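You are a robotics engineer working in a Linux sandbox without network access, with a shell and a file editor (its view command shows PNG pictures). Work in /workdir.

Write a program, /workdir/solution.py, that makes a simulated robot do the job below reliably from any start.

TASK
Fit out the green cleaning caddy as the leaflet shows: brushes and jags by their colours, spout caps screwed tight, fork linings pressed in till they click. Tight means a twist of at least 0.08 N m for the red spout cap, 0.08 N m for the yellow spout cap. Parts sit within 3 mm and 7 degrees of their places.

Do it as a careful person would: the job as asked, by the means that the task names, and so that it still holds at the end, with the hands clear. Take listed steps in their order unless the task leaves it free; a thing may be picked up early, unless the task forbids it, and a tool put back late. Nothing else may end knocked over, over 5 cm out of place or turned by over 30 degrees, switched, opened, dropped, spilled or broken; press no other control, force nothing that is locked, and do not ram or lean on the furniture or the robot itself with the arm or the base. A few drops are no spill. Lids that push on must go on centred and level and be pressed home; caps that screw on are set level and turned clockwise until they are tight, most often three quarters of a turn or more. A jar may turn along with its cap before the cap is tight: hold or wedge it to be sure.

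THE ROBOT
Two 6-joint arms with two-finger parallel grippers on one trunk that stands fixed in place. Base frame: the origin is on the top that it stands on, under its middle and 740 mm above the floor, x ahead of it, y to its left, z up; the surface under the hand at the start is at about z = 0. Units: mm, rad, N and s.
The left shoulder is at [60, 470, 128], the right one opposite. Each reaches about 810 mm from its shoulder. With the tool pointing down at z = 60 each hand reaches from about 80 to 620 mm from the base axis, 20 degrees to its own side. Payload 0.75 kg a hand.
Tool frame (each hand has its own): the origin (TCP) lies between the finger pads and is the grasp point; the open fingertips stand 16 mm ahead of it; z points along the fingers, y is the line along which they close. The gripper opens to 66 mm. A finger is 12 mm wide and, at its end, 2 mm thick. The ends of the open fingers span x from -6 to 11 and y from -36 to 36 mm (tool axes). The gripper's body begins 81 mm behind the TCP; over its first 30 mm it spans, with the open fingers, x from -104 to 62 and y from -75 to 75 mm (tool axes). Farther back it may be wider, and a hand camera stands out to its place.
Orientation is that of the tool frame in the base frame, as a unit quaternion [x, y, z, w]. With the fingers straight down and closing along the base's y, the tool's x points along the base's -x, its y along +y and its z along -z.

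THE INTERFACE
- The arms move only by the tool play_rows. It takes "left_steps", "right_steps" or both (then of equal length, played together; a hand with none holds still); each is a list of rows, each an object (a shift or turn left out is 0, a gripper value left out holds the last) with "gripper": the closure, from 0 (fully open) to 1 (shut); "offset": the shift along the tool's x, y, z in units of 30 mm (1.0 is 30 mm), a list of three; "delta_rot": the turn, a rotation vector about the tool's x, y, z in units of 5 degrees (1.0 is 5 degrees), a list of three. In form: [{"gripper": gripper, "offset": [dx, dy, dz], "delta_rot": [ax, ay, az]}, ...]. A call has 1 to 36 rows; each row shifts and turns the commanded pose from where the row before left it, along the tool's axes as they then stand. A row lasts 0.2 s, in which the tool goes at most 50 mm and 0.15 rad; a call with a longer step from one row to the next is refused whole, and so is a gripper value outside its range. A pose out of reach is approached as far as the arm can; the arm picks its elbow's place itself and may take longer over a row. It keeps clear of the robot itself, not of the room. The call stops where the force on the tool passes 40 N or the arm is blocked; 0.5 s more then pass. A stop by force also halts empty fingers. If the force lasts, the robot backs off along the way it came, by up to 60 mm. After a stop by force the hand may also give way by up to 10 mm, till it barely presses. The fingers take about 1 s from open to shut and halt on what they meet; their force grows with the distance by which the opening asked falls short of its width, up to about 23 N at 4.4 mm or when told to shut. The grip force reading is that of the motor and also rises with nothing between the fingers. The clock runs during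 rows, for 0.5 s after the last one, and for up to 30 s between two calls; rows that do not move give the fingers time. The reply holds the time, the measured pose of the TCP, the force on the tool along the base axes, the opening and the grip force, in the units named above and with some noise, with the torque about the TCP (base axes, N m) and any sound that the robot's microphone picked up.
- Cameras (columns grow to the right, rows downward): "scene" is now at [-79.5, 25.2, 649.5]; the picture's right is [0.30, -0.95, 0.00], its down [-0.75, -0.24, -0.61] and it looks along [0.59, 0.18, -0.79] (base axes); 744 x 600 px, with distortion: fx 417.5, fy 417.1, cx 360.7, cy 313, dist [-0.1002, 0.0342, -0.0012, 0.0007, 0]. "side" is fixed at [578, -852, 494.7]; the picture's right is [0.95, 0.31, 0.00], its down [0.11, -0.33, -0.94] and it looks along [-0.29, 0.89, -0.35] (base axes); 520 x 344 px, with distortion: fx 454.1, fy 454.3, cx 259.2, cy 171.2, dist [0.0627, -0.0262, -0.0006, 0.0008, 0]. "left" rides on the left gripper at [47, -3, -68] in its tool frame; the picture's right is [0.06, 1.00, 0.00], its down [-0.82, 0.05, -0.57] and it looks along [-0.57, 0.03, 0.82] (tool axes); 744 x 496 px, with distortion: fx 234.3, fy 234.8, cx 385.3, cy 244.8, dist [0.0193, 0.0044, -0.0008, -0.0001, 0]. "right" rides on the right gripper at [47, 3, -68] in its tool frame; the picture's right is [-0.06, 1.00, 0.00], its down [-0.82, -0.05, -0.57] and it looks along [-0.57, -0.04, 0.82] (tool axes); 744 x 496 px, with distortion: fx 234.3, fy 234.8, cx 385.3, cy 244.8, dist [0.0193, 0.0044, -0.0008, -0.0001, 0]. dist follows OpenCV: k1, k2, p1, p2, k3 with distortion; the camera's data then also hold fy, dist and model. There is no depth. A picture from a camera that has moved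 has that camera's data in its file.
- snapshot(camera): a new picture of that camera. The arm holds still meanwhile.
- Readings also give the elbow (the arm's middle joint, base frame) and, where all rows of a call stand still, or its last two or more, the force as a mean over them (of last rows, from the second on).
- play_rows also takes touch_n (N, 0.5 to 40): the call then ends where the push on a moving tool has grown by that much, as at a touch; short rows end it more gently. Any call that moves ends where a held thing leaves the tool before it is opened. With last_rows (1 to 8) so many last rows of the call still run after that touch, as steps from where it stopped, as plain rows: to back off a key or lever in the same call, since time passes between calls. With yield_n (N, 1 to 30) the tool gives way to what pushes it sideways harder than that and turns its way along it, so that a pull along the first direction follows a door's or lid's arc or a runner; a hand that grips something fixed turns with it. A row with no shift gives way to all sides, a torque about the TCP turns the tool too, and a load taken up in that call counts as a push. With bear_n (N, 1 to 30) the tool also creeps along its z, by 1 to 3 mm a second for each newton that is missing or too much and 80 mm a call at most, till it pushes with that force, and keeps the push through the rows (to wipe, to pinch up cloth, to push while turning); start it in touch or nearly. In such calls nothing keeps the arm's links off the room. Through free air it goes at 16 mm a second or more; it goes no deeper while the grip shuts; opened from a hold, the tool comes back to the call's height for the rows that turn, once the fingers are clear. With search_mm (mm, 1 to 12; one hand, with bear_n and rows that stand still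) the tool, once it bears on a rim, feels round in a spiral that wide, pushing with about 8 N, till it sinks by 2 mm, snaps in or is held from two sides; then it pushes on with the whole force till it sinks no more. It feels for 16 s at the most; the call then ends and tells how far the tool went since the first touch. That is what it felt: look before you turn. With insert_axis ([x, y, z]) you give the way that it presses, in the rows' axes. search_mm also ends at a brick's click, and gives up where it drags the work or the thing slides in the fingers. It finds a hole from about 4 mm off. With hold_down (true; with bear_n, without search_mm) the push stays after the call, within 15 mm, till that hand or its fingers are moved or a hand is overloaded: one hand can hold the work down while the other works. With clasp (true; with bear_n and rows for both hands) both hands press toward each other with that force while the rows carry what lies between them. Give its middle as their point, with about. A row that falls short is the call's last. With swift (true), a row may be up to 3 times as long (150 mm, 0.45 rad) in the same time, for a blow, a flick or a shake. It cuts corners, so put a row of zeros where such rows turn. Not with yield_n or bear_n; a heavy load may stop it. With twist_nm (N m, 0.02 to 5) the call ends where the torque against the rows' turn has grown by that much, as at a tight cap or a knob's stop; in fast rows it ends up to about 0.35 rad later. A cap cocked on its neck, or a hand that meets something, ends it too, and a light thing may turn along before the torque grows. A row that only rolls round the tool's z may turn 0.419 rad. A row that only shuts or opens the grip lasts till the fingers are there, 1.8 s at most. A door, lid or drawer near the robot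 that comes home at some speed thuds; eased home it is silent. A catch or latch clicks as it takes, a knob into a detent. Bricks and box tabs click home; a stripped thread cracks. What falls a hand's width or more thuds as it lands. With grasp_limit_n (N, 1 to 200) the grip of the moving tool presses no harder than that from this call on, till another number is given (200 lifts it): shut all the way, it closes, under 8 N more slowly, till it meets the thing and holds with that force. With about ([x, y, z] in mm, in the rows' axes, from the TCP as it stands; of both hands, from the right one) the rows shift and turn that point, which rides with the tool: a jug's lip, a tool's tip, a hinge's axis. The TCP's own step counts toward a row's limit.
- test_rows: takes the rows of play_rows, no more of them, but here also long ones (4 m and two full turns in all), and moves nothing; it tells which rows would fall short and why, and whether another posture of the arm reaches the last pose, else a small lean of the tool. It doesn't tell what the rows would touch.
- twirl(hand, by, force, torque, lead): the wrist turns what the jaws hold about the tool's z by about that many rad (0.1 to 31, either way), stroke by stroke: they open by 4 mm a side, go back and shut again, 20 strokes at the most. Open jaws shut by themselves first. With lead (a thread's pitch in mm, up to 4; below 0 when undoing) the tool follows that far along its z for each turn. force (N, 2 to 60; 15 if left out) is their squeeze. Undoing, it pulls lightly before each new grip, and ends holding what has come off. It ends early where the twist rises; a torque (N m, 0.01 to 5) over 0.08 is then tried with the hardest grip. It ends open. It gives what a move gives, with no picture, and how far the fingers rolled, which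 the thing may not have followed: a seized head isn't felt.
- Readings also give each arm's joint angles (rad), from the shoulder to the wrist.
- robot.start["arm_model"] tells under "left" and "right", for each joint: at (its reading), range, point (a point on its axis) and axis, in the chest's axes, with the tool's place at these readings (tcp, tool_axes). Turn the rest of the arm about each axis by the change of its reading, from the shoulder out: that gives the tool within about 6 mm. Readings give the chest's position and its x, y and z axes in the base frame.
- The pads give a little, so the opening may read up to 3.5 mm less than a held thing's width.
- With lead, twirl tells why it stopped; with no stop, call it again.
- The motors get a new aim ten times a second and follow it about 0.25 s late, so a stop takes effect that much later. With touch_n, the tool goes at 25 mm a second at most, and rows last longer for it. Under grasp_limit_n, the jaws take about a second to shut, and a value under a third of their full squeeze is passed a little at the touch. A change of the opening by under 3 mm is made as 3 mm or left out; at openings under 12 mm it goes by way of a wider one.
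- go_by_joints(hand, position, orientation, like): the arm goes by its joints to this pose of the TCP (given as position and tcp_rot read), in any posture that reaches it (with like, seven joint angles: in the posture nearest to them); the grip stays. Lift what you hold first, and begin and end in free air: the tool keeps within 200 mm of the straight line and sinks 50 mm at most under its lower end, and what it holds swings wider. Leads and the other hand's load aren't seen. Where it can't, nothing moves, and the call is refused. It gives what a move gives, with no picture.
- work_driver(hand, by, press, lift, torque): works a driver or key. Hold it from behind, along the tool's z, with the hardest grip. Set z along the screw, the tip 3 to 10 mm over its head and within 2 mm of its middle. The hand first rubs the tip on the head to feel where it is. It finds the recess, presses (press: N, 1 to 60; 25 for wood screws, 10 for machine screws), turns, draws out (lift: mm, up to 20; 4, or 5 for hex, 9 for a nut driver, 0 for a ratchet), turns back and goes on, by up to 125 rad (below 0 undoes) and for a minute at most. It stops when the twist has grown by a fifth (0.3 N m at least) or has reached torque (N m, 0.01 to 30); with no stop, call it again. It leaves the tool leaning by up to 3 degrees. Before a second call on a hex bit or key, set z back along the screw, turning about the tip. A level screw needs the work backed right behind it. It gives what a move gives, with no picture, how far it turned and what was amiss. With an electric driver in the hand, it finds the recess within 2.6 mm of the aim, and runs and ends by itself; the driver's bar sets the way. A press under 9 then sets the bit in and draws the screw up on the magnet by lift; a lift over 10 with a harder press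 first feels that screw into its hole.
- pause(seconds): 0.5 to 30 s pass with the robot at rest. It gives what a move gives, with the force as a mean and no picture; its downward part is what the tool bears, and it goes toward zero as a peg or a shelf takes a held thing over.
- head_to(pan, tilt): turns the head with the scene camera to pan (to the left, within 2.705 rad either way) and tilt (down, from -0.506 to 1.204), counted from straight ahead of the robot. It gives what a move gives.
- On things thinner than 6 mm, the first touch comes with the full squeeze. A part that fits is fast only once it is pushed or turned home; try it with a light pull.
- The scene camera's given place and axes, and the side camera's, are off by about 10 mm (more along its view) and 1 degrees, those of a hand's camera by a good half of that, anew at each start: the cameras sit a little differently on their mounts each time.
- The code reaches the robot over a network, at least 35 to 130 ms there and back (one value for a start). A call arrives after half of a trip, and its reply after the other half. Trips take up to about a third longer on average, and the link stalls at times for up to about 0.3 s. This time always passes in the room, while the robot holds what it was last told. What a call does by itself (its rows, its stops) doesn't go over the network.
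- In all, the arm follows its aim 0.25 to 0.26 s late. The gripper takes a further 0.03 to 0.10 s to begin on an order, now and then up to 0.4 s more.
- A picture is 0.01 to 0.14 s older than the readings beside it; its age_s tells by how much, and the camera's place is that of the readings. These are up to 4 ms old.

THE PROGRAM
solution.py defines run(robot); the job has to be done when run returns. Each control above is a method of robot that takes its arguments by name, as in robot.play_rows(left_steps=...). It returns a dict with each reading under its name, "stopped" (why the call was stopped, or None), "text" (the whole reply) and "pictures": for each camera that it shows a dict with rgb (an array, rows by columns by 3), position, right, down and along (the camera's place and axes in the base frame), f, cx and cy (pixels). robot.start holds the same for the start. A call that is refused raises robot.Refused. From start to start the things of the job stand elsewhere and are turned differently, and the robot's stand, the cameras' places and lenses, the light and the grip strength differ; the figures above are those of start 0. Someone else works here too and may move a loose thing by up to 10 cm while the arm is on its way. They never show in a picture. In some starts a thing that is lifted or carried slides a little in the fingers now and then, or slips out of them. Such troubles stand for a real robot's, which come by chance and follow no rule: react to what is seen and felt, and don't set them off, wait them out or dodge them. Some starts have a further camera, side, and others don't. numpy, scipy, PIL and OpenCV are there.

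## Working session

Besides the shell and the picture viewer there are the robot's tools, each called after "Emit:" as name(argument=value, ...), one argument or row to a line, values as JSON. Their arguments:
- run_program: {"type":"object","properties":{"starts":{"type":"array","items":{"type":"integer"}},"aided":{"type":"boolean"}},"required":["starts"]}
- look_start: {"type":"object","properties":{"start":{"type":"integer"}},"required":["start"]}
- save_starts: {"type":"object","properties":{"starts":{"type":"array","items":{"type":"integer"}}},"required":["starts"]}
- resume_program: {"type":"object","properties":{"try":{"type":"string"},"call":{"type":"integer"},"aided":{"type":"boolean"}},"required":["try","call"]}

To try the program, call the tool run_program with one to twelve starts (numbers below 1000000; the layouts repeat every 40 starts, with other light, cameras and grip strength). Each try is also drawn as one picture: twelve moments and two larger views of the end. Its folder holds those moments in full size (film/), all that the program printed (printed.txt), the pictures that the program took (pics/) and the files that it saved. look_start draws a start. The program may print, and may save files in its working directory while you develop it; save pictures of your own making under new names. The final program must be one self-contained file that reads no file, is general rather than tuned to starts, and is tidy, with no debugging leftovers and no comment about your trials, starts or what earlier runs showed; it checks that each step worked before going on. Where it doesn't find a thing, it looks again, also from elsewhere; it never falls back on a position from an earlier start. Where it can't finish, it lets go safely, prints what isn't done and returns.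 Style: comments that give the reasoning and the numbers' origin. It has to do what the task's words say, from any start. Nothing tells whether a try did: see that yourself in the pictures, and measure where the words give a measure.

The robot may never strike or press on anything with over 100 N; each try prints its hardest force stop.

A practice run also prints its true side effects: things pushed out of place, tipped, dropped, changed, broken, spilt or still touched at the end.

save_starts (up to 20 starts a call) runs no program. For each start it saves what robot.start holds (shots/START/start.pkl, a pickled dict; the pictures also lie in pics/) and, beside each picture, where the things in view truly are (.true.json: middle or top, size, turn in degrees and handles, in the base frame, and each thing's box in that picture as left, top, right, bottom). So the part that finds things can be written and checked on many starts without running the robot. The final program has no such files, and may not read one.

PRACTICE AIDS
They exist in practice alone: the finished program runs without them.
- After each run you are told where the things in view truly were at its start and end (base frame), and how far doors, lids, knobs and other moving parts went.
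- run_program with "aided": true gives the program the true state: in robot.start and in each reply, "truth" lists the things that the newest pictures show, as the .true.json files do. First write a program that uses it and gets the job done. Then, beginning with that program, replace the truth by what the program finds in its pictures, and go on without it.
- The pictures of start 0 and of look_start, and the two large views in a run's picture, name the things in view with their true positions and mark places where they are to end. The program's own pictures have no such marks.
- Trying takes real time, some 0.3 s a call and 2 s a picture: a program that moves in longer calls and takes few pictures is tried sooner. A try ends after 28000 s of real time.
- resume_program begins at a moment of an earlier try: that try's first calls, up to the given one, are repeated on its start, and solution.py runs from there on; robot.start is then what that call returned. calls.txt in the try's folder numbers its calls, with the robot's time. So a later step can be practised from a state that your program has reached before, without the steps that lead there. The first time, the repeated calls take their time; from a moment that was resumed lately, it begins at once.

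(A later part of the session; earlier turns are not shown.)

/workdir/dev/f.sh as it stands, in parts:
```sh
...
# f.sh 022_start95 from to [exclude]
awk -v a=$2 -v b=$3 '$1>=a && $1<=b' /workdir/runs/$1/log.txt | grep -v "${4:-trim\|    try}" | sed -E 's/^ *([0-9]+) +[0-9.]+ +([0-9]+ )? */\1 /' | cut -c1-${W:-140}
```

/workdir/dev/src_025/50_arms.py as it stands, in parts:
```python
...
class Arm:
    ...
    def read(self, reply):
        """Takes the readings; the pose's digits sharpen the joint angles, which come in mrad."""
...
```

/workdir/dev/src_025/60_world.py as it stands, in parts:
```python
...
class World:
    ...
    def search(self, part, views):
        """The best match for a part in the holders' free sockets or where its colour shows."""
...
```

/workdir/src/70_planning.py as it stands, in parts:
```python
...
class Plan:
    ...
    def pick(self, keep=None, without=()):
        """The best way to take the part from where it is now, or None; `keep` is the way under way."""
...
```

```bash
cd /workdir/dev; grep -n "SLID" ../runs/027_start*/log.txt | cut -c1-120; grep -h " loose " ../runs/027_start66/log.txt | sed -E 's/^ *([0-9]+) +[0-9.]+ +([0-9]+ )? */\1 /' | head -50 | cut -c1-80; for r in 021 022 023; do grep -h " loose " ../runs/${r}_start*/log.txt | sed -E 's/.*loose ([0-9.]+) .*/\1/' | awk '{b=int($1*10);c[b]++}END{for(i=0;i<=10;i++)printf "%d ",c[i];print ""}'; done; grep -h " host " ../runs/02[123]_start*/log.txt | sed -E 's/.*host ([0-9.]+) .*/\1/' | awk '{b=int($1*10);c[b]++}END{for(i=0;i<=10;i++)printf "%d ",c[i];print ""}'; cat ../src/55_survey.py
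```

```text
../runs/027_start66/log.txt:541: 581  797.3   169   SLID
162 loose 0.77 338 [ 2.58 -0.45 -0.84] [-0.19  0.58  0.25]
190 loose 0.84 228 [3.4  0.48 0.06] [ 0.09  0.44 -0.42]
197 loose 0.71 400 [ 2.82 -0.89  0.17] [ 0.23  0.19 -0.1 ]
203 loose 0.73 400 [ 2.5  -1.03  0.06] [ 0.26  0.2  -0.08]
209 loose 0.72 400 [ 3.45 -0.94  0.12] [ 0.27  0.19 -0.12]
215 loose 0.73 400 [ 3.1  -1.34  0.01] [ 0.29  0.19 -0.11]
221 loose 0.74 400 [ 2.96 -1.53  0.09] [ 0.29  0.18 -0.1 ]
227 loose 0.73 400 [ 3.09 -1.38  0.01] [ 0.28  0.17 -0.1 ]
307 loose 0.75 168 [ 0.81  3.74 -0.93] [-0.14  0.09  0.09]
450 loose 0.68 330 [ 0.06 -2.66 -0.93] [ 0.46 -0.57 -0.59]
469 loose 0.31 216 [1.42 9.93 1.64] [-0.4  -0.03  3.12]
557 loose 0.20 400 [-7.18 -3.16 -2.81] [1.32 0.36 2.43]
560 loose 0.31 400 [-8.46 -1.73 -3.81] [0.68 0.07 3.08]
563 loose 0.28 397 [-7.94 -0.68  1.78] [0.76 0.6  3.46]
566 loose 0.33 400 [-16.93  -2.08  -4.9 ] [ 0.86 -0.13  4.61]
569 loose 0.33 398 [-8.94 -5.04 -3.56] [-0.36 -0.2   4.23]
572 loose 0.45 395 [3.71 1.03 0.03] [ 1.   -0.27  5.94]
575 loose 0.26 391 [-17.08 -23.27  -4.33] [1.45 1.2  4.89]
578 loose 0.47 400 [-20.92   0.9   -3.8 ] [ 2.05 -0.8   4.32]
581 loose 0.81 400 [0.53 4.54 0.03] [-0.16 -0.    5.58]
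592 loose 0.72 353 [2.56 5.33 2.36] [-0.06  0.15 -0.09]
611 loose 0.59 400 [-1.36  0.45 -0.06] [ 0.05 -0.56  0.04]
614 loose 0.76 398 [-0.7   0.47  0.62] [ 0.04  0.54 -0.07]
617 loose 0.79 395 [ 2.11  0.67 -0.67] [-0.1   0.22  0.11]
623 loose 0.70 400 [ 3.37  0.36 -0.21] [0.04 0.22 0.29]
626 loose 0.71 400 [-0.42 -0.43  0.33] [-0.12  0.22 -0.12]
629 loose 0.73 400 [3.68 1.94 0.14] [-0.07  0.32  0.86]
640 loose 0.77 277 [-1.19  0.54  0.25] [-0.05  0.08 -0.04]
653 loose 0.73 400 [-0.9   0.86 -0.48] [-0.06  0.01  0.13]
662 loose 0.80 394 [-0.67  0.53 -0.19] [ 0.08 -0.1   0.14]
665 loose 0.69 400 [ 3.03  1.16 -0.51] [-0.08  0.4  -0.04]
668 loose 0.75 400 [ 0.1   0.03 -0.26] [-0.05  0.05  0.11]
671 loose 0.65 400 [ 0.69  0.89 -0.42] [0.2  0.16 0.01]
674 loose 0.70 355 [1.78 5.38 2.53] [-0.02  0.17  0.05]
755 loose 0.73 400 [ 2.95  0.81 -0.39] [-0.06  0.26  0.14]
758 loose 0.74 400 [ 0.23  0.34 -0.13] [-0.13  0.09  0.06]
788 loose 0.70 400 [ 0.47 -0.13 -0.76] [0.01 0.06 0.03]
794 loose 0.72 400 [ 2.75  1.05 -0.75] [ 0.    0.12 -0.05]
797 loose 0.72 348 [-0.19  0.35  1.27] [-0.37  0.24 -0.26]
811 loose 0.79 255 [-1.97 -0.04  0.12] [ 0.05  0.08 -0.03]
824 loose 0.77 400 [-0.96  0.35  0.43] [-0.08  0.17  0.08]
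836 loose 0.74 399 [ 3.47  0.76 -0.54] [-0.01  0.24  0.12]
839 loose 0.75 400 [-0.01  0.09 -0.31] [-0.01  0.03  0.13]
842 loose 0.65 400 [-0.62 -0.26 -0.86] [ 0.16  0.17 -0.14]
845 loose 0.75 328 [2.65 5.4  2.39] [-0.04  0.21  0.1 ]
864 loose 0.77 400 [-0.92  0.11 -0.31] [0.06 0.06 0.06]
867 loose 0.76 387 [ 0.74 -0.28 -0.55] [-0.06 -0.31  0.16]
879 loose 0.69 400 [-2.06  0.87  0.18] [ 0.   -0.09 -0.45]
882 loose 0.65 399 [3.37 0.72 0.56] [-0.3   0.59  0.32]
885 loose 0.76 162 [-0.73  5.21  1.44] [-0.03 -0.06  0.78]
0 0 0 0 0 0 0 0 0 0 0 
0 0 0 0 0 0 0 0 0 0 0 
0 0 0 0 0 7 15 43 23 7 0 
3 3 14 6 13 14 22 57 60 203 37 
# ======================================================================================
# The arms' zero errors and the caddy's place, from the hand cameras' views of the caddy
# ======================================================================================

def locate_roughly(view, solid, pose, span, pitch, blur):
    """The pose near the given one, as if the camera were turned by up to span, that best fits."""
    outline = Outline(view, solid, pose, limit=150)
    if len(outline.uv) < 30:
        return pose
    points = apply(inv(view.camera) @ pose, outline.points).astype(np.float32)
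    grid = np.array(list(itertools.product(np.arange(-span, span + 1e-6, pitch), repeat=3)))
    turned = points @ Rotation.from_rotvec(grid).as_matrix().astype(np.float32).transpose(0, 2, 1)
    best = grid[view.on_edges(view.pixels(turned), outline.across, blur).mean(1).argmax()]
    return view.camera @ turn(best) @ inv(view.camera) @ pose


def on_table(pose):
    return shift(*pose[:2, 3]) @ rot_z(np.arctan2(pose[1, 0], pose[0, 0]))


def find_caddy(picture):
    """The caddy's pose from the head's camera, to a centimetre or two; None if it doesn't show."""
    view = View(picture)
    pixels = view.rgb[::4, ::4].reshape(-1, 3).astype(float)
    view.balance(np.median(pixels[pixels.sum(1) > np.median(pixels.sum(1))], axis=0))  # walls and mat are pale
    green = cv2.morphologyEx(view.mask("green"), cv2.MORPH_OPEN, np.ones((5, 5), np.uint8))
    _, labels, stats, _ = cv2.connectedComponentsWithStats(green)
    if len(stats) < 2:
        return None
    rows, columns = np.nonzero(labels == 1 + stats[1:, cv2.CC_STAT_AREA].argmax())
    centre, size, angle = cv2.minAreaRect(view.on_level(np.c_[columns, rows], DECK)[:, :2].astype(np.float32))
    yaw = angle * DEG + (size[0] > size[1]) * np.pi / 2
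    guesses = [shift(*centre) @ rot_z(yaw + half) @ shift(0, along) for half in (0, np.pi) for along in (-25, 0, 25)]
    fits = [fit_freely([view], CADDY, locate_roughly(view, CADDY, guess, 3.6 * DEG, 0.6 * DEG, 2.5), [10] * 3 + [0.02] * 3)
            for guess in guesses]
    best = max(fits, key=lambda fit: fit.support)
    return on_table(best.pose) if best.support > 0.65 else None


class Survey:
    """The readings are off nearly all because of constant errors in the joints and in the arm's foot.

    Every view of the caddy tells where the camera was, relative to the caddy, so a handful of
    views in different postures gives those errors; about 0.8 mm and 0.3 degrees remain.
    """

    ARM_SPREAD = np.r_[np.array([1.2, 0.8, 0.8, 3.5, 2.0, 3.0]) * DEG, 8, 5, 3, 0.3 * DEG, 0.4 * DEG, 0.8, 0.8, 0.8]
    SPREAD = np.r_[ARM_SPREAD, ARM_SPREAD, 15, 15, 2 * DEG]
    REMAINDER = np.array([0.6] * 3 + [0.25 * DEG] * 3)

    def __init__(self, arms, caddy):
        self.arms, self.first_guess, self.caddy, self.sightings = arms, caddy, caddy, []
        self.x = np.zeros(len(self.SPREAD))

    def count(self, arm):
        return sum(seen_by is arm for seen_by, *_ in self.sightings)

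    def sight(self, view, others=()):
        """Fits the caddy in a hand camera's view and, if it is seen well, improves the estimate."""
        rough, best = self.count(view.arm) < 2, None
        axes = np.vstack([np.eye(3), -np.eye(3)])
        for nudge in np.vstack([np.zeros(3), 8 * axes, 22 * axes] if rough else [np.zeros(3), 4 * axes]):
            guess = locate_roughly(view, CADDY, shift(*nudge) @ self.caddy, *((9 * DEG, DEG, 4) if rough else (2 * DEG, 0.4 * DEG, 2)))
            fit = fit_freely([view], CADDY, guess, [8] * 3 + [0.04] * 3, others, reaches=(10, 8, 6, 4, 3) if rough else (6, 4, 3))
            best = fit if best is None or fit.support > best.support else best
            if best.support > 0.75 or best.count < 100:
                break
        if best.support > 0.65 and best.count > 200:
            to_caddy = np.eye(6)  # a turn about the tool moves the caddy's middle as well
            to_caddy[:3, 3:] = np.cross(np.eye(3), best.pose[:3, 3] - view.arm.forward(view.q)[:3, 3]).T
            noise = 4 * best.covariance + to_caddy @ np.diag(self.REMAINDER ** 2) @ to_caddy.T
            self.sightings.append((view.arm, view.q, inv(view.camera) @ best.pose, np.linalg.inv(np.linalg.cholesky(noise))))
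            self.solve()
        return best

    def adopt(self, x):
        self.caddy = nudged(self.first_guess, np.r_[x[-3:-1], 0, 0, 0, x[-1]])
        for arm, errors in zip(self.arms.values(), x[:-3].reshape(2, -1)):
            arm.set_errors(errors)

    def misfits(self, x):
        self.adopt(x)
        arms, q, seen, weights = zip(*self.sightings)
        cameras = {arm: arm.camera(np.array(q)) for arm in self.arms.values()}
        caddies = np.array([cameras[arm][k] for k, arm in enumerate(arms)]) @ seen
        errors = np.c_[caddies[:, :3, 3] - self.caddy[:3, 3], Rotation.from_matrix(caddies[:, :3, :3] @ self.caddy[:3, :3].T).as_rotvec()]
        return np.einsum("nij,nj->ni", weights, errors).ravel()

    def solve(self):
        for round_ in range(4):
            misfit = self.misfits(self.x)
            slopes = np.array([(self.misfits(self.x + d) - misfit) / d.sum() for d in np.diag(self.SPREAD * 1e-3)]).T
            # A view that disagrees with the others has locked on to wrong edges and counts less.
            weight = np.repeat(1 / (1 + (round_ > 0) * (misfit.reshape(-1, 6) ** 2).sum(1) / 20), 6)
            self.x = self.x - np.linalg.solve(slopes.T @ (slopes * weight[:, None]) + np.diag(self.SPREAD ** -2.0),
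                                              slopes.T @ (weight * misfit) + self.x / self.SPREAD ** 2)
        self.adopt(self.x)
```

```bash
cd /workdir; cat src/30_pictures.py
```

```text
# ======================================================================================
# Pictures, and fitting a solid's edges to them
# ======================================================================================

# Each surface's colour against that of the mat: log(red / green), log(green / blue) and
# log(brightness), as the mean and the scatter measured under many lights. "pale" is the mat,
# white plastic, paper and steel alike.
PALETTE = {
    "pale": ((0, 0, -0.1), (0.04, 0.05, 0.5)), "wood": ((0.16, 0.22, -0.2), (0.03, 0.05, 0.3)),
    "green": ((-0.24, 0.09, -0.65), (0.07, 0.05, 0.35)), "black": ((0.04, 0, -1.25), (0.07, 0.08, 0.25)),
    "red": ((0.78, 0.04, -0.5), (0.16, 0.1, 0.35)), "yellow": ((0.14, 0.85, -0.15), (0.06, 0.25, 0.35)),
    "blue": ((-0.28, -0.52, -0.4), (0.15, 0.16, 0.35)), "orange": ((0.57, 0.34, -0.6), (0.07, 0.07, 0.3)),
    "brown": ((0.39, 0.26, -0.7), (0.08, 0.1, 0.3)), "brass": ((0.19, 0.56, -0.45), (0.05, 0.15, 0.3)),
    "copper": ((0.31, 0.2, -0.7), (0.06, 0.08, 0.3)), "walnut": ((0.25, 0.22, -0.8), (0.04, 0.06, 0.2)),
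}
COLOURS = list(PALETTE)


def in_sight(eye, points, obstacles, margin):
    """Which points can be seen from the eye past some (solid, pose) pairs."""
    shown, rays = np.ones(len(points), bool), unit(points - eye)
    for solid, pose in obstacles:
        to_centre = apply(pose, solid.centre) - eye
        close = shown & (to_centre @ to_centre - (rays @ to_centre) ** 2 < (solid.radius + abs(margin)) ** 2)
        if close.any():
            back = inv(pose)
            shown[close] = ~solid.hides(apply(back, eye), apply(back, points[close]), margin)
    return shown


@functools.lru_cache(maxsize=4)
def undistortion(size, f, fy, cx, cy, *dist):
    """Where each pixel of the ideal picture lies in the real one, and which ones lie well inside it."""
    lens, ideal = (np.array([[f, 0, cx], [0, vertical, cy], [0, 0, 1]]) for vertical in (fy, f))
    xs, ys = cv2.initUndistortRectifyMap(lens, np.array(dist), None, ideal, size, cv2.CV_32FC1)
    return xs, ys, (np.minimum(xs, ys) > 3) & (xs < size[0] - 4) & (ys < size[1] - 4)


@functools.lru_cache(maxsize=4)
def edge_distance(view):
    """For each of 8 directions, every pixel's distance to the nearest edge running that way."""
    smooth = cv2.GaussianBlur(view.rgb.astype(np.float32), (0, 0), 0.8)
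    dx, dy = (cv2.Sobel(smooth, cv2.CV_32F, *d, scale=0.25) for d in ((1, 0), (0, 1)))
    ones = np.ones((1, 3))
    xx, yy, xy, light = (cv2.transform(image, ones) for image in (dx * dx, dy * dy, dx * dy, smooth))
    normal = 0.5 * np.arctan2(2 * xy, xx - yy)
    contrast = 1000 * np.sqrt(xx + yy) / (light / 3 + 40)
    thin = cv2.Canny(*((contrast * f(normal)).astype(np.int16) for f in (np.cos, np.sin)), 50, 80, L2gradient=True)
    on_edge = np.nonzero((thin > 0) & view.valid)
    maps = np.ones((8,) + thin.shape, np.uint8)
    for rounded in (np.floor, np.ceil):
        maps[(rounded(normal[on_edge] * 8 / np.pi).astype(int) % 8, *on_edge)] = 0
    return np.array([cv2.convertScaleAbs(cv2.distanceTransform(m, cv2.DIST_L2, 3), alpha=8) for m in maps])  # in 1/8 px


class View:
    """An undistorted picture with its camera's pose (x right, y down, z along the view)."""

    def __init__(self, picture):
        rgb = np.asarray(picture["rgb"])[..., :3]
        self.f, self.centre = float(picture["f"]), np.array([picture["cx"], picture["cy"]], float)
        self.size = rgb.shape[1::-1]
        xs, ys, self.valid = undistortion(self.size, self.f, picture.get("fy", self.f), *self.centre, *picture.get("dist", np.zeros(5)))
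        self.rgb = cv2.remap(rgb, xs, ys, cv2.INTER_CUBIC, borderMode=cv2.BORDER_REPLICATE)
        axes = np.array([picture["right"], picture["down"], picture["along"]], float).T
        self.camera = shift(*picture["position"])
        self.camera[:3, :3] = Rotation.from_matrix(axes).as_matrix()
        self.blockers = []  # (solid, pose in the camera's frame) of what rides with the camera

    @property
    def eye(self):
        return self.camera[:3, 3]

    def pixels(self, local):
        """Pixels of points given in the camera's frame."""
        return self.centre + self.f * local[..., :2] / np.maximum(local[..., 2:], 1.0)

    def project(self, points):
        return self.pixels(apply(inv(self.camera), points))

    def rays(self, uv):
        uv = np.asarray(uv, float)
        local = np.concatenate([(uv - self.centre) / self.f, np.ones(uv.shape[:-1] + (1,))], -1)
        return unit(local @ self.camera[:3, :3].T)

    def on_level(self, uv, z):
        """Where the rays through these pixels meet the level z."""
        rays = self.rays(uv)
        return self.eye + rays * (z - self.camera[2, 3]) / np.minimum(rays[..., 2:], -1e-3)

    def shows(self, points, others=(), margin=1.0):
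        """Which points lie in the picture with nothing known in front of them."""
        local = apply(inv(self.camera), points)
        u, v = self.indices(self.pixels(local))
        shown = (local[:, 2] > 15) & self.valid[v, u]
        blockers = [(solid, self.camera @ pose) for solid, pose in self.blockers] + list(others)
        shown[shown] = in_sight(self.eye, points[shown], blockers, margin)
        return shown

    def sample(self, uv, image=None):
        """The picture's values at a two-dimensional array of pixels."""
        uv = uv.astype(np.float32)
        return cv2.remap(self.rgb if image is None else image, uv[..., 0], uv[..., 1], cv2.INTER_LINEAR,
                         borderMode=cv2.BORDER_REPLICATE).astype(np.float32)

    def balance(self, white):
        """Given the mat's colour in this picture, rates how well each pixel suits each colour."""
        levels = np.arange(4, 256, 8.0)
        ratios = np.stack(np.meshgrid(levels, levels, levels, indexing="ij"), -1).reshape(-1, 3) / white
        logs = np.log(np.c_[ratios, ratios.mean(1)] + 0.12)  # the 0.12 tames the grain of dark pixels
        features = np.c_[logs[:, 0] - logs[:, 1], logs[:, 1] - logs[:, 2], logs[:, 3]]
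        likely = np.array([(1 + (((features - mean) / scatter) ** 2).sum(1) / 8) ** -5.5 / np.prod(scatter)
                           for mean, scatter in PALETTE.values()])
        self.suits = np.sqrt(likely / likely.max(0)).astype(np.float16)
        self.codes = ((cv2.GaussianBlur(self.rgb, (0, 0), 0.7) >> 3) @ (1024, 32, 1)).astype(np.uint16)

    def in_colour(self, uv, colours):
        """How well the pixels at samples (the last axis) suit the samples' colours, from 0 to 1."""
        u, v = self.indices(uv)
        return self.suits[colours, self.codes[v, u]].astype(np.float32)

    def mask(self, colour):
        """The pixels that clearly have this colour."""
        return (self.suits[COLOURS.index(colour)] > 0.7).view(np.uint8)[self.codes]

    def indices(self, uv):
        return (np.clip(uv[..., k] + 0.5, 0, self.size[k] - 1).astype(int) for k in (0, 1))

    def on_edges(self, uv, across, blur):
        """How well samples (the last axis) lie on edges of their own direction, from 0 to 1."""
        index = np.round(np.arctan2(across[:, 1], across[:, 0]) * 8 / np.pi).astype(int) % 8
        u, v = self.indices(uv)
        return np.exp(-0.5 * (np.arange(256) / 8 / blur) ** 2).astype(np.float32)[edge_distance(self)[index, v, u]]


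def in_the_way(views, centre, radius, obstacles):
    """Those of some (solid, pose) pairs that may hide a part of this ball in one of the views."""
    points = np.vstack([np.linspace(centre, view.eye, 25) for view in views])
    return [(solid, pose) for solid, pose in obstacles if solid.distance(apply(inv(pose), points)).min() < radius + 8]


class Outline:
    """The edge samples of a solid that a view should show, and the edges found across them."""

    def __init__(self, view, solid, pose, others=(), limit=400):
        self.view = view
        shown = solid.seen_from(apply(inv(pose), view.eye))
        shown = shown[view.shows(apply(pose, solid.edges.points[shown]), others)]
        ends = [view.project(apply(pose, solid.edges.points[shown] + s * solid.edges.spans[shown])) for s in (-0.5, 0.5)]
        # Samples are thinned to an even pitch in the picture, 3 px at the closest.
        run = np.cumsum(np.minimum(np.linalg.norm(ends[1] - ends[0], axis=1), 8.0))
        pitch = max(3.0, run[-1] / limit) if len(run) else 1.0
        keep = np.diff(np.floor(run / pitch), prepend=0) > 0
        self.points = solid.edges.points[shown[keep]]
        self.uv = (ends[0] + ends[1])[keep] / 2
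        self.along = unit((ends[1] - ends[0])[keep])
        self.across = self.along[:, ::-1] * (1, -1)
        outward = unit(solid.edges.face1 + solid.edges.face2)[shown[keep]]
        self.swelling = ((view.project(apply(pose, self.points + outward)) - self.uv) * self.across).sum(1)  # px per mm

    def scan(self, reach):
        """Contrast across each sample, pixel by pixel out to reach, relative to the brightness."""
        self.offsets = np.arange(-reach, reach + 1.0)
        line = self.uv[:, None] + self.across[:, None] * np.arange(-reach - 1, reach + 2.0)[:, None]
        colours = np.mean([self.view.sample(line + s * self.along[:, None]) for s in (-1.5, -0.5, 0.5, 1.5)], 0)
        self.slope = np.linalg.norm(colours[:, 2:] - colours[:, :-2], axis=2)
        self.contrast = self.slope / (colours[:, 1:-1].mean(2) + 40)

    def peaks(self):
        """The edges along each scan: their offsets to a fraction of a pixel, and their weights."""
        left, middle, right = self.slope[:, :-2], self.slope[:, 1:-1], self.slope[:, 2:]
        is_peak = (middle > left) & (middle >= right)
        fraction = (right - left) / np.maximum(2 * (2 * middle - left - right), 1e-6)
        return self.offsets[1:-1] + np.where(is_peak, fraction, 0), is_peak * edge_weight(self.contrast[:, 1:-1])

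    def best_shift(self, reach):
        """The shift in the picture that puts most samples on an edge."""
        self.scan(int(reach * 1.42) + 1)
        grid = np.array(list(itertools.product(range(-reach, reach + 1), repeat=2)))
        columns = np.round(grid @ self.across.T - self.offsets[0]).astype(int)
        support = edge_weight(self.contrast)[np.arange(len(self.uv)), columns].mean(1)
        return grid[np.argmax(support * (1 - 0.1 * (grid ** 2).sum(1) / reach ** 2))]

    def misses(self, pose):
        """How far each sample lies across its scan when the solid has this pose."""
        return ((self.view.project(apply(pose, self.points)) - self.uv) * self.across).sum(1)


class Patches:
    """Points of a solid's surface that a view should show, with their colours and weights."""

    def __init__(self, view, solid, pose, others=(), stride=1, slip=0):
        points, normals, colours = (values[::stride] for values in solid.skin)
        eye = apply(inv(pose), view.eye)
        facing = (unit(eye - points) * normals).sum(1)
        shown = np.flatnonzero(facing > 0.2)
        shown = shown[~solid.hides(eye, points[shown], -0.3)]
        clear = view.shows(apply(pose, points[shown]), others)
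        self.share = clear.mean() if len(clear) else 0.0  # of what it turns toward the camera
        shown = shown[clear]
        self.uv, self.colours = view.project(apply(pose, points[shown])) + slip, colours[shown]
        # A small patch of its own colour, a collar or a stripe, says more than its area.
        self.weights = facing[shown] / np.sqrt(np.bincount(self.colours, facing[shown])[self.colours])
        self.weights /= max(self.weights.sum(), 1e-9)
        self.suits = view.in_colour(self.uv, self.colours)
        self.support = self.suits @ self.weights


def edge_weight(contrast):
    """Grain reaches a contrast of about 0.04; from 0.3 on an edge is beyond doubt."""
    return np.sqrt(np.clip((contrast - 0.04) / 0.26, 0, 1))


class Fit:
    """The pose place(x) of a solid that best explains the edges in some views.

    `spread` is the expected size of each parameter, and `search` is how many pixels the first
    guess may be off. The first view counts as exact; each other one may be off by a pixel or two,
    the less the more alike the arm's postures were.
    The solid may also look a little stouter or slimmer than it is drawn here. One edge sample
    scatters by 0.3 px, but neighbours err together, so `noise` is more where the guess is good.
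    """

    SIZE_SLACK = 0.2  # mm

    def __init__(self, views, solid, place, spread, others=(), search=0, reaches=(6, 4, 3), limit=400, noise=0.5):
        self.place, self.free, self.noise = place, len(spread), noise
        slacks = [min(2, 0.5 + 4 * np.abs(view.q - views[0].q).max()) if view.arm is views[0].arm else 2 for view in views[1:]]
        self.spread = np.r_[spread, self.SIZE_SLACK, np.repeat(slacks, 2)]
        self.x = np.zeros(len(self.spread))
        self.information = np.zeros((len(self.x), len(self.x)))
        for reach in ([0] if search else []) + list(reaches):
            outlines = [Outline(view, solid, self.pose, others, limit) for view in views]
            self.outlines = {k: outline for k, outline in enumerate(outlines) if len(outline.uv) >= 6}
            if not self.outlines:
                self.support, self.count = 0.0, 0
                break
            if reach == 0:
                wanted = np.concatenate([o.across @ o.best_shift(search) for o in self.outlines.values()])
                self._solve(wanted[:, None], np.ones((len(wanted), 1)), [np.inf] * 2, 0.05)
                continue
            for outline in self.outlines.values():
                outline.scan(reach + 1)
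            offsets, weights = map(np.vstack, zip(*(outline.peaks() for outline in self.outlines.values())))
            self._solve(offsets, weights, np.geomspace(reach * 0.7, max(0.6, reach * 0.2), 4), 1.0)

    @property
    def pose(self):
        return self.place(self.x[:self.free])

    @property
    def covariance(self):
        return np.linalg.inv(self.information + np.diag(self.spread ** -2.0))[:self.free, :self.free]

    @property
    def slips(self):
        return np.r_[0, 0, self.x[self.free + 1:]].reshape(-1, 2)

    def _misses(self, x):
        pose, swell, slips = self.place(x[:self.free]), x[self.free], np.r_[0, 0, x[self.free + 1:]].reshape(-1, 2)
        return np.concatenate([outline.misses(pose) + outline.swelling * swell + outline.across @ slips[k]
                               for k, outline in self.outlines.items()])

    def _solve(self, offsets, weights, scales, trust):
        """Gauss-Newton steps; each sample follows the likeliest edge within a shrinking scale."""
        now = self._misses(self.x)
        slopes = np.array([(self._misses(self.x + d) - now) / d.sum() for d in np.diag(self.spread * 0.01)]).T
        rows, prior = np.arange(len(now)), np.diag(self.spread ** -2.0)
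        for scale in scales:
            likely = weights * np.exp(-0.5 * ((offsets - now[:, None]) / scale) ** 2)
            choice = likely.argmax(1)
            weight = likely[rows, choice] * trust / self.noise ** 2
            self.information = slopes.T @ (slopes * weight[:, None])
            pull = slopes.T @ (weight * (offsets[rows, choice] - now)) - prior @ self.x
            change = np.linalg.solve(self.information + prior, pull)
            self.x, now = self.x + change, now + slopes @ change
        self.hits = (weights * (np.abs(offsets - now[:, None]) < 1.0)).max(1)
        self.support, self.count = self.hits.mean(), len(now)


def fit_freely(views, solid, pose, spread, others=(), about=(0, 0, 0), **options):
    """Fits shifts along and turns about the base axes; the turns go round the solid's point `about`."""
    pivot, back = pose @ shift(*about), inv(shift(*about))
    return Fit(views, solid, lambda x: nudged(pivot, x) @ back, spread, others, **options)
```

```bash
cd /workdir/dev; cat > r5.py <<'E'
import re,glob,sys
for run in sorted(glob.glob('/workdir/runs/%s_start*'%sys.argv[1])):
    L=open(run+'/log.txt').read().split('\n');pose=pick=None
    for i,l in enumerate(L):
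        t=re.sub(r'^ *(\d+) +[\d.]+ +(\d+ )? *',r'\1 ',l)
        if re.match(r'\d+ (together|confirm)',t): pose=t
        if re.match(r'\d+ pick',t): pick=t
        if re.match(r'\d+ shut',t) and re.search('jag|brush',pick):
            m=re.search(r'\(([-\d.,]+) t([\d.]+).*?\)(.*)',pose)
            if float(m.group(2))<30: continue
            nxt=next(re.sub(r'^ *(\d+) +[\d.]+ +(\d+ )? *','',x) for x in L[i:]+['x END'] if re.search('SETBACK|released|END',x))
            print(run[-2:],t.split()[0],m.group(1),'t'+m.group(2),m.group(3),'|',' '.join(pick.split()[2:4]),re.sub(r'np.float64\((.*?)\)',r'\1',pick[pick.index(') (')+2:]),'|',' '.join(t.split()[2:5]),'|','ok' if 'released' in nxt else nxt[8:45])
E
python3 r5.py 027
```

```text
64 144 413.0,133.1,16.1 t89.3  err -2.0,1.1,0.1 t94 | red jag (0, 0, 20) 16.0 skew8 | 8.2 of 9.0 | there is no clear way
64 174 243.4,451.1,16.8 t86.9  err 2.4,0.1,0.8 t94 | red jag (0, 0, 20) 23.0 skew0 | 8.2 of 9.0 | ok
64 233 416.7,206.5,16.8 t89.3  lean err -0.3,-0.5,-0.2 t92 | yellow jag (0, 0, 20) 23.0 skew0 | 8.0 of 9.0 | ok
64 258 304.2,-58.8,17.0 t89.0  err 0.2,-0.8,-0.0 t92 | yellow jag (0, 0, 20) 23.0 skew0 | 8.2 of 9.0 | ok
64 321 170.3,242.5,6.1 t85.2  err 0.3,-1.5,-3.9 t74 | blue jag (0, 0, 20) 23.0 skew0 | 8.2 of 9.0 | ok
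64 346 304.2,-57.3,16.8 t89.5  err 0.2,-0.3,-0.2 t90 | blue jag (0, 0, 20) 23.0 skew0 | 8.2 of 9.0 | ok
64 419 422.1,204.1,18.1 t89.2  err 0.1,0.1,2.1 t92 | red brush (0, 0, 45) 14.4 skew0 | 4.2 of 5.4 | the red brush slipped out of the fing
64 443 422.2,203.4,14.5 t88.6  err 0.2,-0.6,-1.5 t92 | red brush (0, 0, 45) 14.4 skew0 | 5.0 of 5.4 | ok
64 483 259.0,521.0,16.4 t89.7  err 1.0,-0.0,0.4 t92 | red brush (0, 0, 20) 23.0 skew0 | 8.2 of 9.0 | ok
64 553 393.1,306.2,42.3 t41.9  lean DOWN err 0.1,-0.8,-1.7 t141 | yellow brush (0, 0, 20) 23.0 skew0 | 8.2 of 9.0 | ok
64 581 390.0,-60.6,16.5 t89.2  err -0.0,-0.6,-0.5 t91 | yellow brush (0, 0, 20) 23.0 skew0 | 8.2 of 9.0 | ok
64 610 301.3,-59.1,17.1 t88.6  err 0.3,-1.1,0.1 t91 | yellow brush (0, 0, 20) 23.0 skew0 | 8.2 of 9.0 | ok
64 669 450.9,92.4,34.5 t87.3  err 1.9,-0.6,-2.5 t90 | blue brush (0, 0, 20) 23.0 skew0 | 8.2 of 9.0 | ok
64 696 254.0,452.5,16.4 t87.3  err 1.0,0.5,-0.6 t90 | blue brush (0, 0, 20) 23.0 skew0 | 8.2 of 9.0 | ok
65 148 414.5,175.8,16.2 t86.9  err -0.5,0.8,0.2 t94 | red jag (0, 0, 20) 16.0 skew8 | 8.2 of 9.0 | ok
65 176 374.7,67.6,18.2 t89.0  lean err -6.3,-2.4,2.2 t94 | red jag (0, 0, 20) 23.0 skew0 | 8.2 of 9.0 | the red jag slipped out of the finger
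65 203 284.7,190.4,49.7 t81.2  lean err 1.7,0.4,15.7 t61 | red jag (0, 0, 20) 23.0 skew0 | 0.0 of 9.0 | the fingers did not close on the red 
65 279 283.8,189.0,53.4 t77.8  lean err 0.8,-1.0,19.4 t61 | red jag (0, 0, 20) 23.0 skew0 | 0.0 of 9.0 | the fingers did not close on the red 
65 311 276.7,183.1,57.2 t88.1  lean err -6.3,-6.9,23.2 t61 | red jag (0, 0, 45) 12.0 skew8 | 4.3 of 5.0 | ok
65 341 376.8,67.9,15.2 t87.4  lean err -2.2,-1.1,-0.8 t94 | red jag (0, 0, 20) 23.0 skew0 | 8.2 of 9.0 | ok
65 366 375.1,69.1,15.8 t88.1  err -1.9,-0.9,-0.2 t94 | red jag (0, 0, 20) 23.0 skew0 | 8.2 of 9.0 | ok
65 428 419.7,299.4,13.8 t89.9  err -1.3,-1.6,-3.2 t92 | yellow jag (0, 0, 45) 20.4 skew0 | 6.3 of 6.4 | ok
65 452 375.5,69.5,15.6 t89.8  lean err -0.5,0.5,-1.4 t92 | yellow jag (0, 0, 20) 23.0 skew0 | 8.2 of 9.0 | ok
65 512 499.5,375.2,34.6 t85.2  lean err 4.5,1.2,17.6 t91 | blue jag (0, 0, 20) 23.0 skew0 | 0.0 of 9.0 | the fingers did not close on the blue
65 534 494.6,374.0,17.7 t89.6  err -0.4,0.0,0.7 t91 | blue jag (0, 0, 20) 23.0 skew0 | 8.2 of 9.0 | ok
65 568 377.3,69.0,14.9 t89.8  lean err -1.7,-1.0,-2.1 t90 | blue jag (0, 0, 20) 23.0 skew0 | 8.2 of 9.0 | ok
65 593 378.7,69.0,15.7 t88.8  lean err -0.3,-1.0,-1.3 t90 | blue jag (0, 0, 20) 23.0 skew0 | 8.2 of 9.0 | ok
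65 651 336.0,386.7,47.9 t88.0  err -0.0,0.7,1.9 t92 | red brush (0, 0, 20) 23.0 skew0 | 8.2 of 9.0 | ok
65 678 377.8,69.3,16.4 t88.6  err -0.2,-0.7,0.4 t92 | red brush (0, 0, 20) 23.0 skew0 | 8.2 of 9.0 | ok
65 752 354.4,420.2,50.4 t80.3  lean err 0.4,0.2,0.4 t81 | yellow brush (0, 0, 20) 16.0 skew8 | 8.2 of 9.0 | ok
65 776 271.8,9.2,16.5 t88.9  err -1.2,-1.8,-0.5 t91 | yellow brush (0, 0, 20) 23.0 skew0 | 8.2 of 9.0 | ok
65 850 415.9,235.7,17.9 t88.9  err -0.1,-1.3,0.9 t90 | blue brush (0, 0, 45) 17.6 skew0 | 9.2 of 8.6 | ok
65 879 378.6,68.8,16.4 t88.9  err -0.4,-1.2,-0.6 t90 | blue brush (0, 0, 20) 23.0 skew0 | 8.2 of 9.0 | ok
66 323 506.4,205.2,12.7 t79.3  lean err 2.4,-4.8,-3.3 t103 | yellow jag (0, 0, 20) 16.0 skew8 | 8.2 of 9.0 | ok
66 348 260.4,-60.3,17.1 t88.5  err -0.6,-1.3,0.1 t92 | yellow jag (0, 0, 20) 23.0 skew0 | 8.2 of 9.0 | ok
66 377 258.5,-60.3,17.5 t88.3  err -0.5,-0.3,0.5 t92 | yellow jag (0, 0, 20) 23.0 skew0 | 8.2 of 9.0 | ok
66 439 353.3,329.9,55.2 t89.2  lean err 0.3,0.9,7.2 t84 | blue jag (0, 0, 20) 23.0 skew0 | 3.4 of 9.0 | the fingers did not close on the blue
66 464 358.4,331.6,47.6 t89.5  err -0.6,0.6,0.6 t90 | blue jag (0, 0, 20) 23.0 skew0 | 9.8 of 9.0 | the blue jag does not go in
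66 1538 286.1,57.0,17.1 t89.6  err 0.1,-1.0,0.1 t90 | blue jag (0, 0, 20) 23.0 skew0 | 8.2 of 9.0 | ok
66 1571 414.8,229.7,17.4 t88.6  err 0.8,-2.3,1.4 t92 | red brush (0, 0, 20) 23.0 skew0 | 8.2 of 9.0 | ok
66 1611 272.0,60.5,16.2 t89.8  err -1.0,0.5,0.2 t92 | red brush (0, 0, 20) 23.0 skew0 | 8.2 of 9.0 | ok
66 1665 308.5,407.3,47.9 t87.9  err -0.5,-0.7,0.9 t91 | yellow brush (0, 0, 20) 23.0 skew0 | 8.2 of 9.0 | ok
66 1696 272.7,59.7,17.0 t87.7  err -1.3,-0.3,-0.0 t91 | yellow brush (0, 0, 20) 31.0 skew10 | 8.2 of 9.0 | ok
66 1721 257.9,-62.1,18.0 t88.4  err -1.1,-1.1,1.0 t91 | yellow brush (0, 0, 20) 23.0 skew0 | 8.2 of 9.0 | ok
66 1781 417.7,251.0,18.9 t87.8  err -0.3,0.0,1.9 t90 | blue brush (0, 0, 45) 22.6 skew0 | 8.6 of 8.6 | ok
66 1823 276.2,56.2,17.7 t85.3  err 1.2,-2.8,0.7 t90 | blue brush (0, 0, 20) 23.0 skew0 | 8.2 of 9.0 | ok
66 1918 393.8,319.5,15.3 t88.7  err 0.8,-0.5,-1.7 t94 | red jag (0, 0, 20) 16.0 skew8 | 8.2 of 9.0 | ok
66 1943 120.5,117.4,6.6 t88.6  lean err -0.5,-2.6,2.6 t94 | red jag (0, 0, 20) 23.0 skew0 | 8.2 of 9.0 | ok
67 145 428.1,59.4,28.7 t60.1  lean err -0.9,0.4,1.7 t62 | red jag (0, 0, 20) 23.0 skew0 | 8.1 of 9.0 | ok
67 204 409.4,205.0,16.5 t88.9  err -0.6,-0.0,-0.5 t92 | yellow jag (0, 0, 20) 23.0 skew0 | 8.1 of 9.0 | ok
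67 231 330.8,436.6,16.6 t88.7  err -1.2,0.6,-0.4 t92 | yellow jag (0, 0, 20) 23.0 skew0 | 8.1 of 9.0 | ok
67 295 282.2,168.0,52.6 t88.3  err -1.8,1.0,12.6 t107 | blue jag (0, 0, 20) 23.0 skew0 | 0.0 of 9.0 | the fingers did not close on the blue
67 350 274.1,164.1,65.5 t79.6  lean err -9.9,-2.9,25.5 t107 | blue jag (0, 0, 6) 11.6 skew8 | 3.6 of 4.6 | ok
67 379 258.0,-59.4,18.1 t89.3  err -0.0,-0.4,1.1 t90 | blue jag (0, 0, 20) 23.0 skew0 | 8.1 of 9.0 | ok
67 406 256.1,-58.5,17.0 t89.9  err 0.1,0.5,0.0 t90 | blue jag (0, 0, 20) 23.0 skew0 | 8.1 of 9.0 | ok
67 462 407.2,146.0,15.5 t88.4  err 0.2,0.0,-0.5 t92 | red brush (0, 0, 63.0) 14.4 skew0 | 5.0 of 5.4 | ok
67 488 256.2,-58.2,16.3 t90.0  err 0.2,-0.2,0.3 t92 | red brush (0, 0, 20) 31.0 skew10 | 7.9 of 9.0 | ok
67 512 122.0,256.7,4.6 t89.5  err 0.0,-0.3,0.6 t92 | red brush (0, 0, 20) 23.0 skew0 | 8.1 of 9.0 | ok
67 571 449.1,328.6,35.1 t89.9  lean err -1.9,-2.4,-0.9 t90 | yellow brush (0, 0, 20) 23.0 skew0 | 8.1 of 9.0 | ok
67 601 333.0,436.1,17.1 t87.7  err -0.0,1.1,0.1 t91 | yellow brush (0, 0, 20) 23.0 skew0 | 8.1 of 9.0 | ok
67 662 427.9,90.7,13.9 t86.0  err -0.1,-0.3,-3.1 t90 | blue brush (0, 0, 63.0) 17.6 skew0 | 8.4 of 8.6 | the blue brush slipped out of the fin
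67 687 430.0,95.3,11.6 t87.0  err 1.0,4.3,-5.4 t90 | blue brush (0, 0, 63.0) 15.6 skew8 | 8.8 of 8.6 | ok
67 713 251.4,-54.9,17.2 t88.3  err -0.6,0.1,0.2 t90 | blue brush (0, 0, 20) 23.0 skew0 | 7.9 of 9.0 | the blue brush does not go in
67 810 121.5,256.6,4.7 t86.8  err -0.5,-0.4,-0.3 t90 | blue brush (0, 0, 20) 23.0 skew0 | 8.2 of 9.0 | ok
68 195 403.4,245.2,16.2 t89.1  err 0.4,0.2,0.2 t94 | red jag (0, 0, 6) 10.6 skew0 | 3.7 of 4.6 | ok
68 222 277.2,42.0,16.6 t87.5  err 0.2,0.0,0.6 t94 | red jag (0, 0, 20) 23.0 skew0 | 8.1 of 9.0 | ok
68 296 349.5,309.5,46.7 t88.3  lean err -0.5,-0.5,-0.3 t92 | yellow jag (0, 0, 20) 23.0 skew0 | 8.1 of 9.0 | ok
68 325 276.8,42.2,16.5 t89.2  err -0.2,0.2,-0.5 t92 | yellow jag (0, 0, 20) 23.0 skew0 | 8.1 of 9.0 | ok
68 384 406.5,313.7,15.6 t87.6  lean err 0.5,-0.3,-1.4 t90 | blue jag (0, 0, 6) 13.6 skew0 | 3.7 of 4.6 | ok
68 413 278.1,42.7,16.8 t89.2  err 0.1,-0.3,-0.2 t90 | blue jag (0, 0, 20) 23.0 skew0 | 8.1 of 9.0 | ok
68 470 339.4,388.7,47.1 t89.5  err -0.6,0.7,1.1 t92 | red brush (0, 0, 20) 23.0 skew0 | 8.1 of 9.0 | ok
68 497 276.4,42.3,16.0 t90.0  err 0.4,-0.7,0.0 t92 | red brush (0, 0, 20) 23.0 skew0 | 8.1 of 9.0 | ok
68 559 338.7,335.3,48.5 t87.8  err -0.3,-0.7,1.5 t91 | yellow brush (0, 0, 45) 21.0 skew0 | 6.8 of 7.0 | ok
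68 587 275.2,42.2,16.2 t88.9  err 0.2,-0.8,-0.8 t91 | yellow brush (0, 0, 20) 23.0 skew0 | 8.1 of 9.0 | ok
68 644 452.5,237.8,34.1 t88.1  lean err 2.5,-1.2,-2.9 t90 | blue brush (0, 0, 20) 23.0 skew0 | 8.1 of 9.0 | ok
68 674 275.3,43.8,16.6 t87.7  err 0.3,-0.2,-0.4 t90 | blue brush (0, 0, 20) 23.0 skew0 | 8.1 of 9.0 | ok
69 149 330.4,405.7,48.6 t89.5  lean err 1.4,2.7,2.6 t94 | red jag (0, 0, 20) 16.0 skew8 | 3.3 of 9.0 | the fingers did not close on the red 
69 173 334.7,401.0,48.7 t89.4  err 1.7,3.0,2.7 t94 | red jag (0, 0, 20) 23.0 skew0 | 8.1 of 9.0 | ok
69 232 157.9,385.8,4.2 t89.7  err 0.9,-1.2,-0.8 t92 | yellow jag (0, 0, 45) 28.4 skew10 | 6.3 of 6.4 | ok
69 258 440.6,44.0,17.5 t89.5  err -0.4,-1.0,0.5 t92 | yellow jag (0, 0, 20) 23.0 skew0 | 8.1 of 9.0 | ok
69 372 411.6,317.6,16.6 t88.8  err 1.6,-1.4,-0.4 t90 | blue jag (0, 0, 20) 23.0 skew0 | 8.1 of 9.0 | ok
69 399 244.5,29.1,17.1 t89.4  err 0.5,-0.9,0.1 t90 | blue jag (0, 0, 20) 23.0 skew0 | 8.1 of 9.0 | ok
69 458 413.8,289.2,16.0 t89.4  err 0.8,-0.8,0.0 t92 | red brush (0, 0, 20) 16.0 skew8 | 8.1 of 9.0 | ok
69 483 154.6,28.7,4.5 t88.0  err 0.6,-1.3,0.5 t92 | red brush (0, 0, 20) 23.0 skew0 | 8.1 of 9.0 | ok
69 553 415.6,416.1,17.3 t87.9  err 1.6,0.1,0.3 t91 | yellow brush (0, 0, 20) 18.0 skew0 | 8.1 of 9.0 | ok
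69 580 246.4,28.5,17.0 t88.2  err 0.4,-0.5,0.0 t91 | yellow brush (0, 0, 20) 23.0 skew0 | 8.1 of 9.0 | ok
70 169 407.3,135.3,16.6 t86.6  err 0.3,0.3,0.6 t94 | red jag (0, 0, 6) 10.6 skew0 | 3.5 of 4.6 | ok
70 199 166.0,266.2,4.8 t86.5  err 0.0,-1.8,0.8 t94 | red jag (0, 0, 20) 23.0 skew0 | 8.2 of 9.0 | ok
70 255 412.2,215.0,17.5 t89.1  err -0.8,0.0,0.5 t92 | yellow jag (0, 0, 20) 23.0 skew0 | 8.2 of 9.0 | ok
70 283 253.4,555.8,16.1 t89.0  err 0.4,-0.2,-0.9 t92 | yellow jag (0, 0, 20) 23.0 skew0 | 8.2 of 9.0 | ok
70 351 364.2,203.5,50.4 t82.3  lean err 0.2,-0.5,0.4 t98 | blue jag (0, 0, 20) 23.0 skew0 | 8.2 of 9.0 | ok
70 406 351.6,295.1,47.1 t89.1  err 0.6,0.1,1.1 t92 | red brush (0, 0, 20) 23.0 skew0 | 8.2 of 9.0 | ok
70 433 298.5,467.1,16.6 t89.8  lean err 0.5,0.1,0.6 t92 | red brush (0, 0, 20) 23.0 skew0 | 8.2 of 9.0 | ok
70 502 435.6,352.7,18.3 t87.5  lean err 0.6,0.7,1.3 t91 | yellow brush (0, 0, 63.0) 21.0 skew0 | 5.5 of 7.0 | the yellow brush slipped out of the f
70 544 439.8,352.1,18.3 t88.0  lean err -0.2,0.1,1.3 t91 | yellow brush (0, 0, 63.0) 29.0 skew10 | 7.8 of 7.0 | the yellow brush slipped out of the f
70 585 439.8,352.9,18.6 t87.7  lean err 0.8,0.9,1.6 t91 | yellow brush (0, 0, 63.0) 14.0 skew8 | 7.0 of 7.0 | ok
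70 612 299.1,467.7,16.6 t88.5  err 0.1,0.7,-0.4 t91 | yellow brush (0, 0, 20) 23.0 skew0 | 8.2 of 9.0 | ok
70 672 412.9,174.4,17.2 t85.6  err 0.9,0.4,0.2 t90 | blue brush (0, 0, 20) 16.0 skew8 | 7.8 of 9.0 | ok
70 696 335.5,-44.7,17.4 t87.8  err 0.5,0.3,0.4 t90 | blue brush (0, 0, 20) 23.0 skew0 | 8.2 of 9.0 | ok
71 149 418.8,106.8,16.7 t88.2  lean err -0.2,0.8,0.7 t94 | red jag (0, 0, 20) 16.0 skew8 | 8.2 of 9.0 | ok
71 179 245.1,554.5,17.7 t87.0  lean err 1.1,-1.5,1.7 t94 | red jag (0, 0, 20) 23.0 skew0 | 8.2 of 9.0 | ok
71 515 365.9,243.5,48.9 t89.2  lean err 0.9,-0.5,1.9 t92 | yellow jag (0, 0, 45) 20.4 skew0 | 5.5 of 6.4 | the yellow jag slipped out of the fin
71 560 415.5,265.1,16.2 t89.3  err -0.5,0.1,-0.8 t90 | blue jag (0, 0, 20) 23.0 skew0 | 8.2 of 9.0 | ok
71 589 302.9,466.2,17.4 t89.1  err -0.1,-0.8,0.4 t90 | blue jag (0, 0, 20) 23.0 skew0 | 8.2 of 9.0 | ok
71 704 418.2,158.5,44.3 t74.9  lean err -0.8,-0.5,0.3 t75 | red brush (0, 0, 20) 23.0 skew0 | 8.2 of 9.0 | ok
71 767 423.5,283.7,16.4 t89.9  err -0.5,-0.3,-0.6 t91 | yellow brush (0, 0, 45) 16.0 skew0 | 6.6 of 7.0 | ok
71 797 242.0,556.1,16.6 t88.7  err -0.0,-0.9,-0.4 t91 | yellow brush (0, 0, 20) 23.0 skew0 | 8.2 of 9.0 | ok
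71 862 417.5,142.7,28.1 t67.7  lean err -0.5,-0.3,1.1 t70 | blue brush (0, 0, 20) 23.0 skew0 | 8.2 of 9.0 | ok
```

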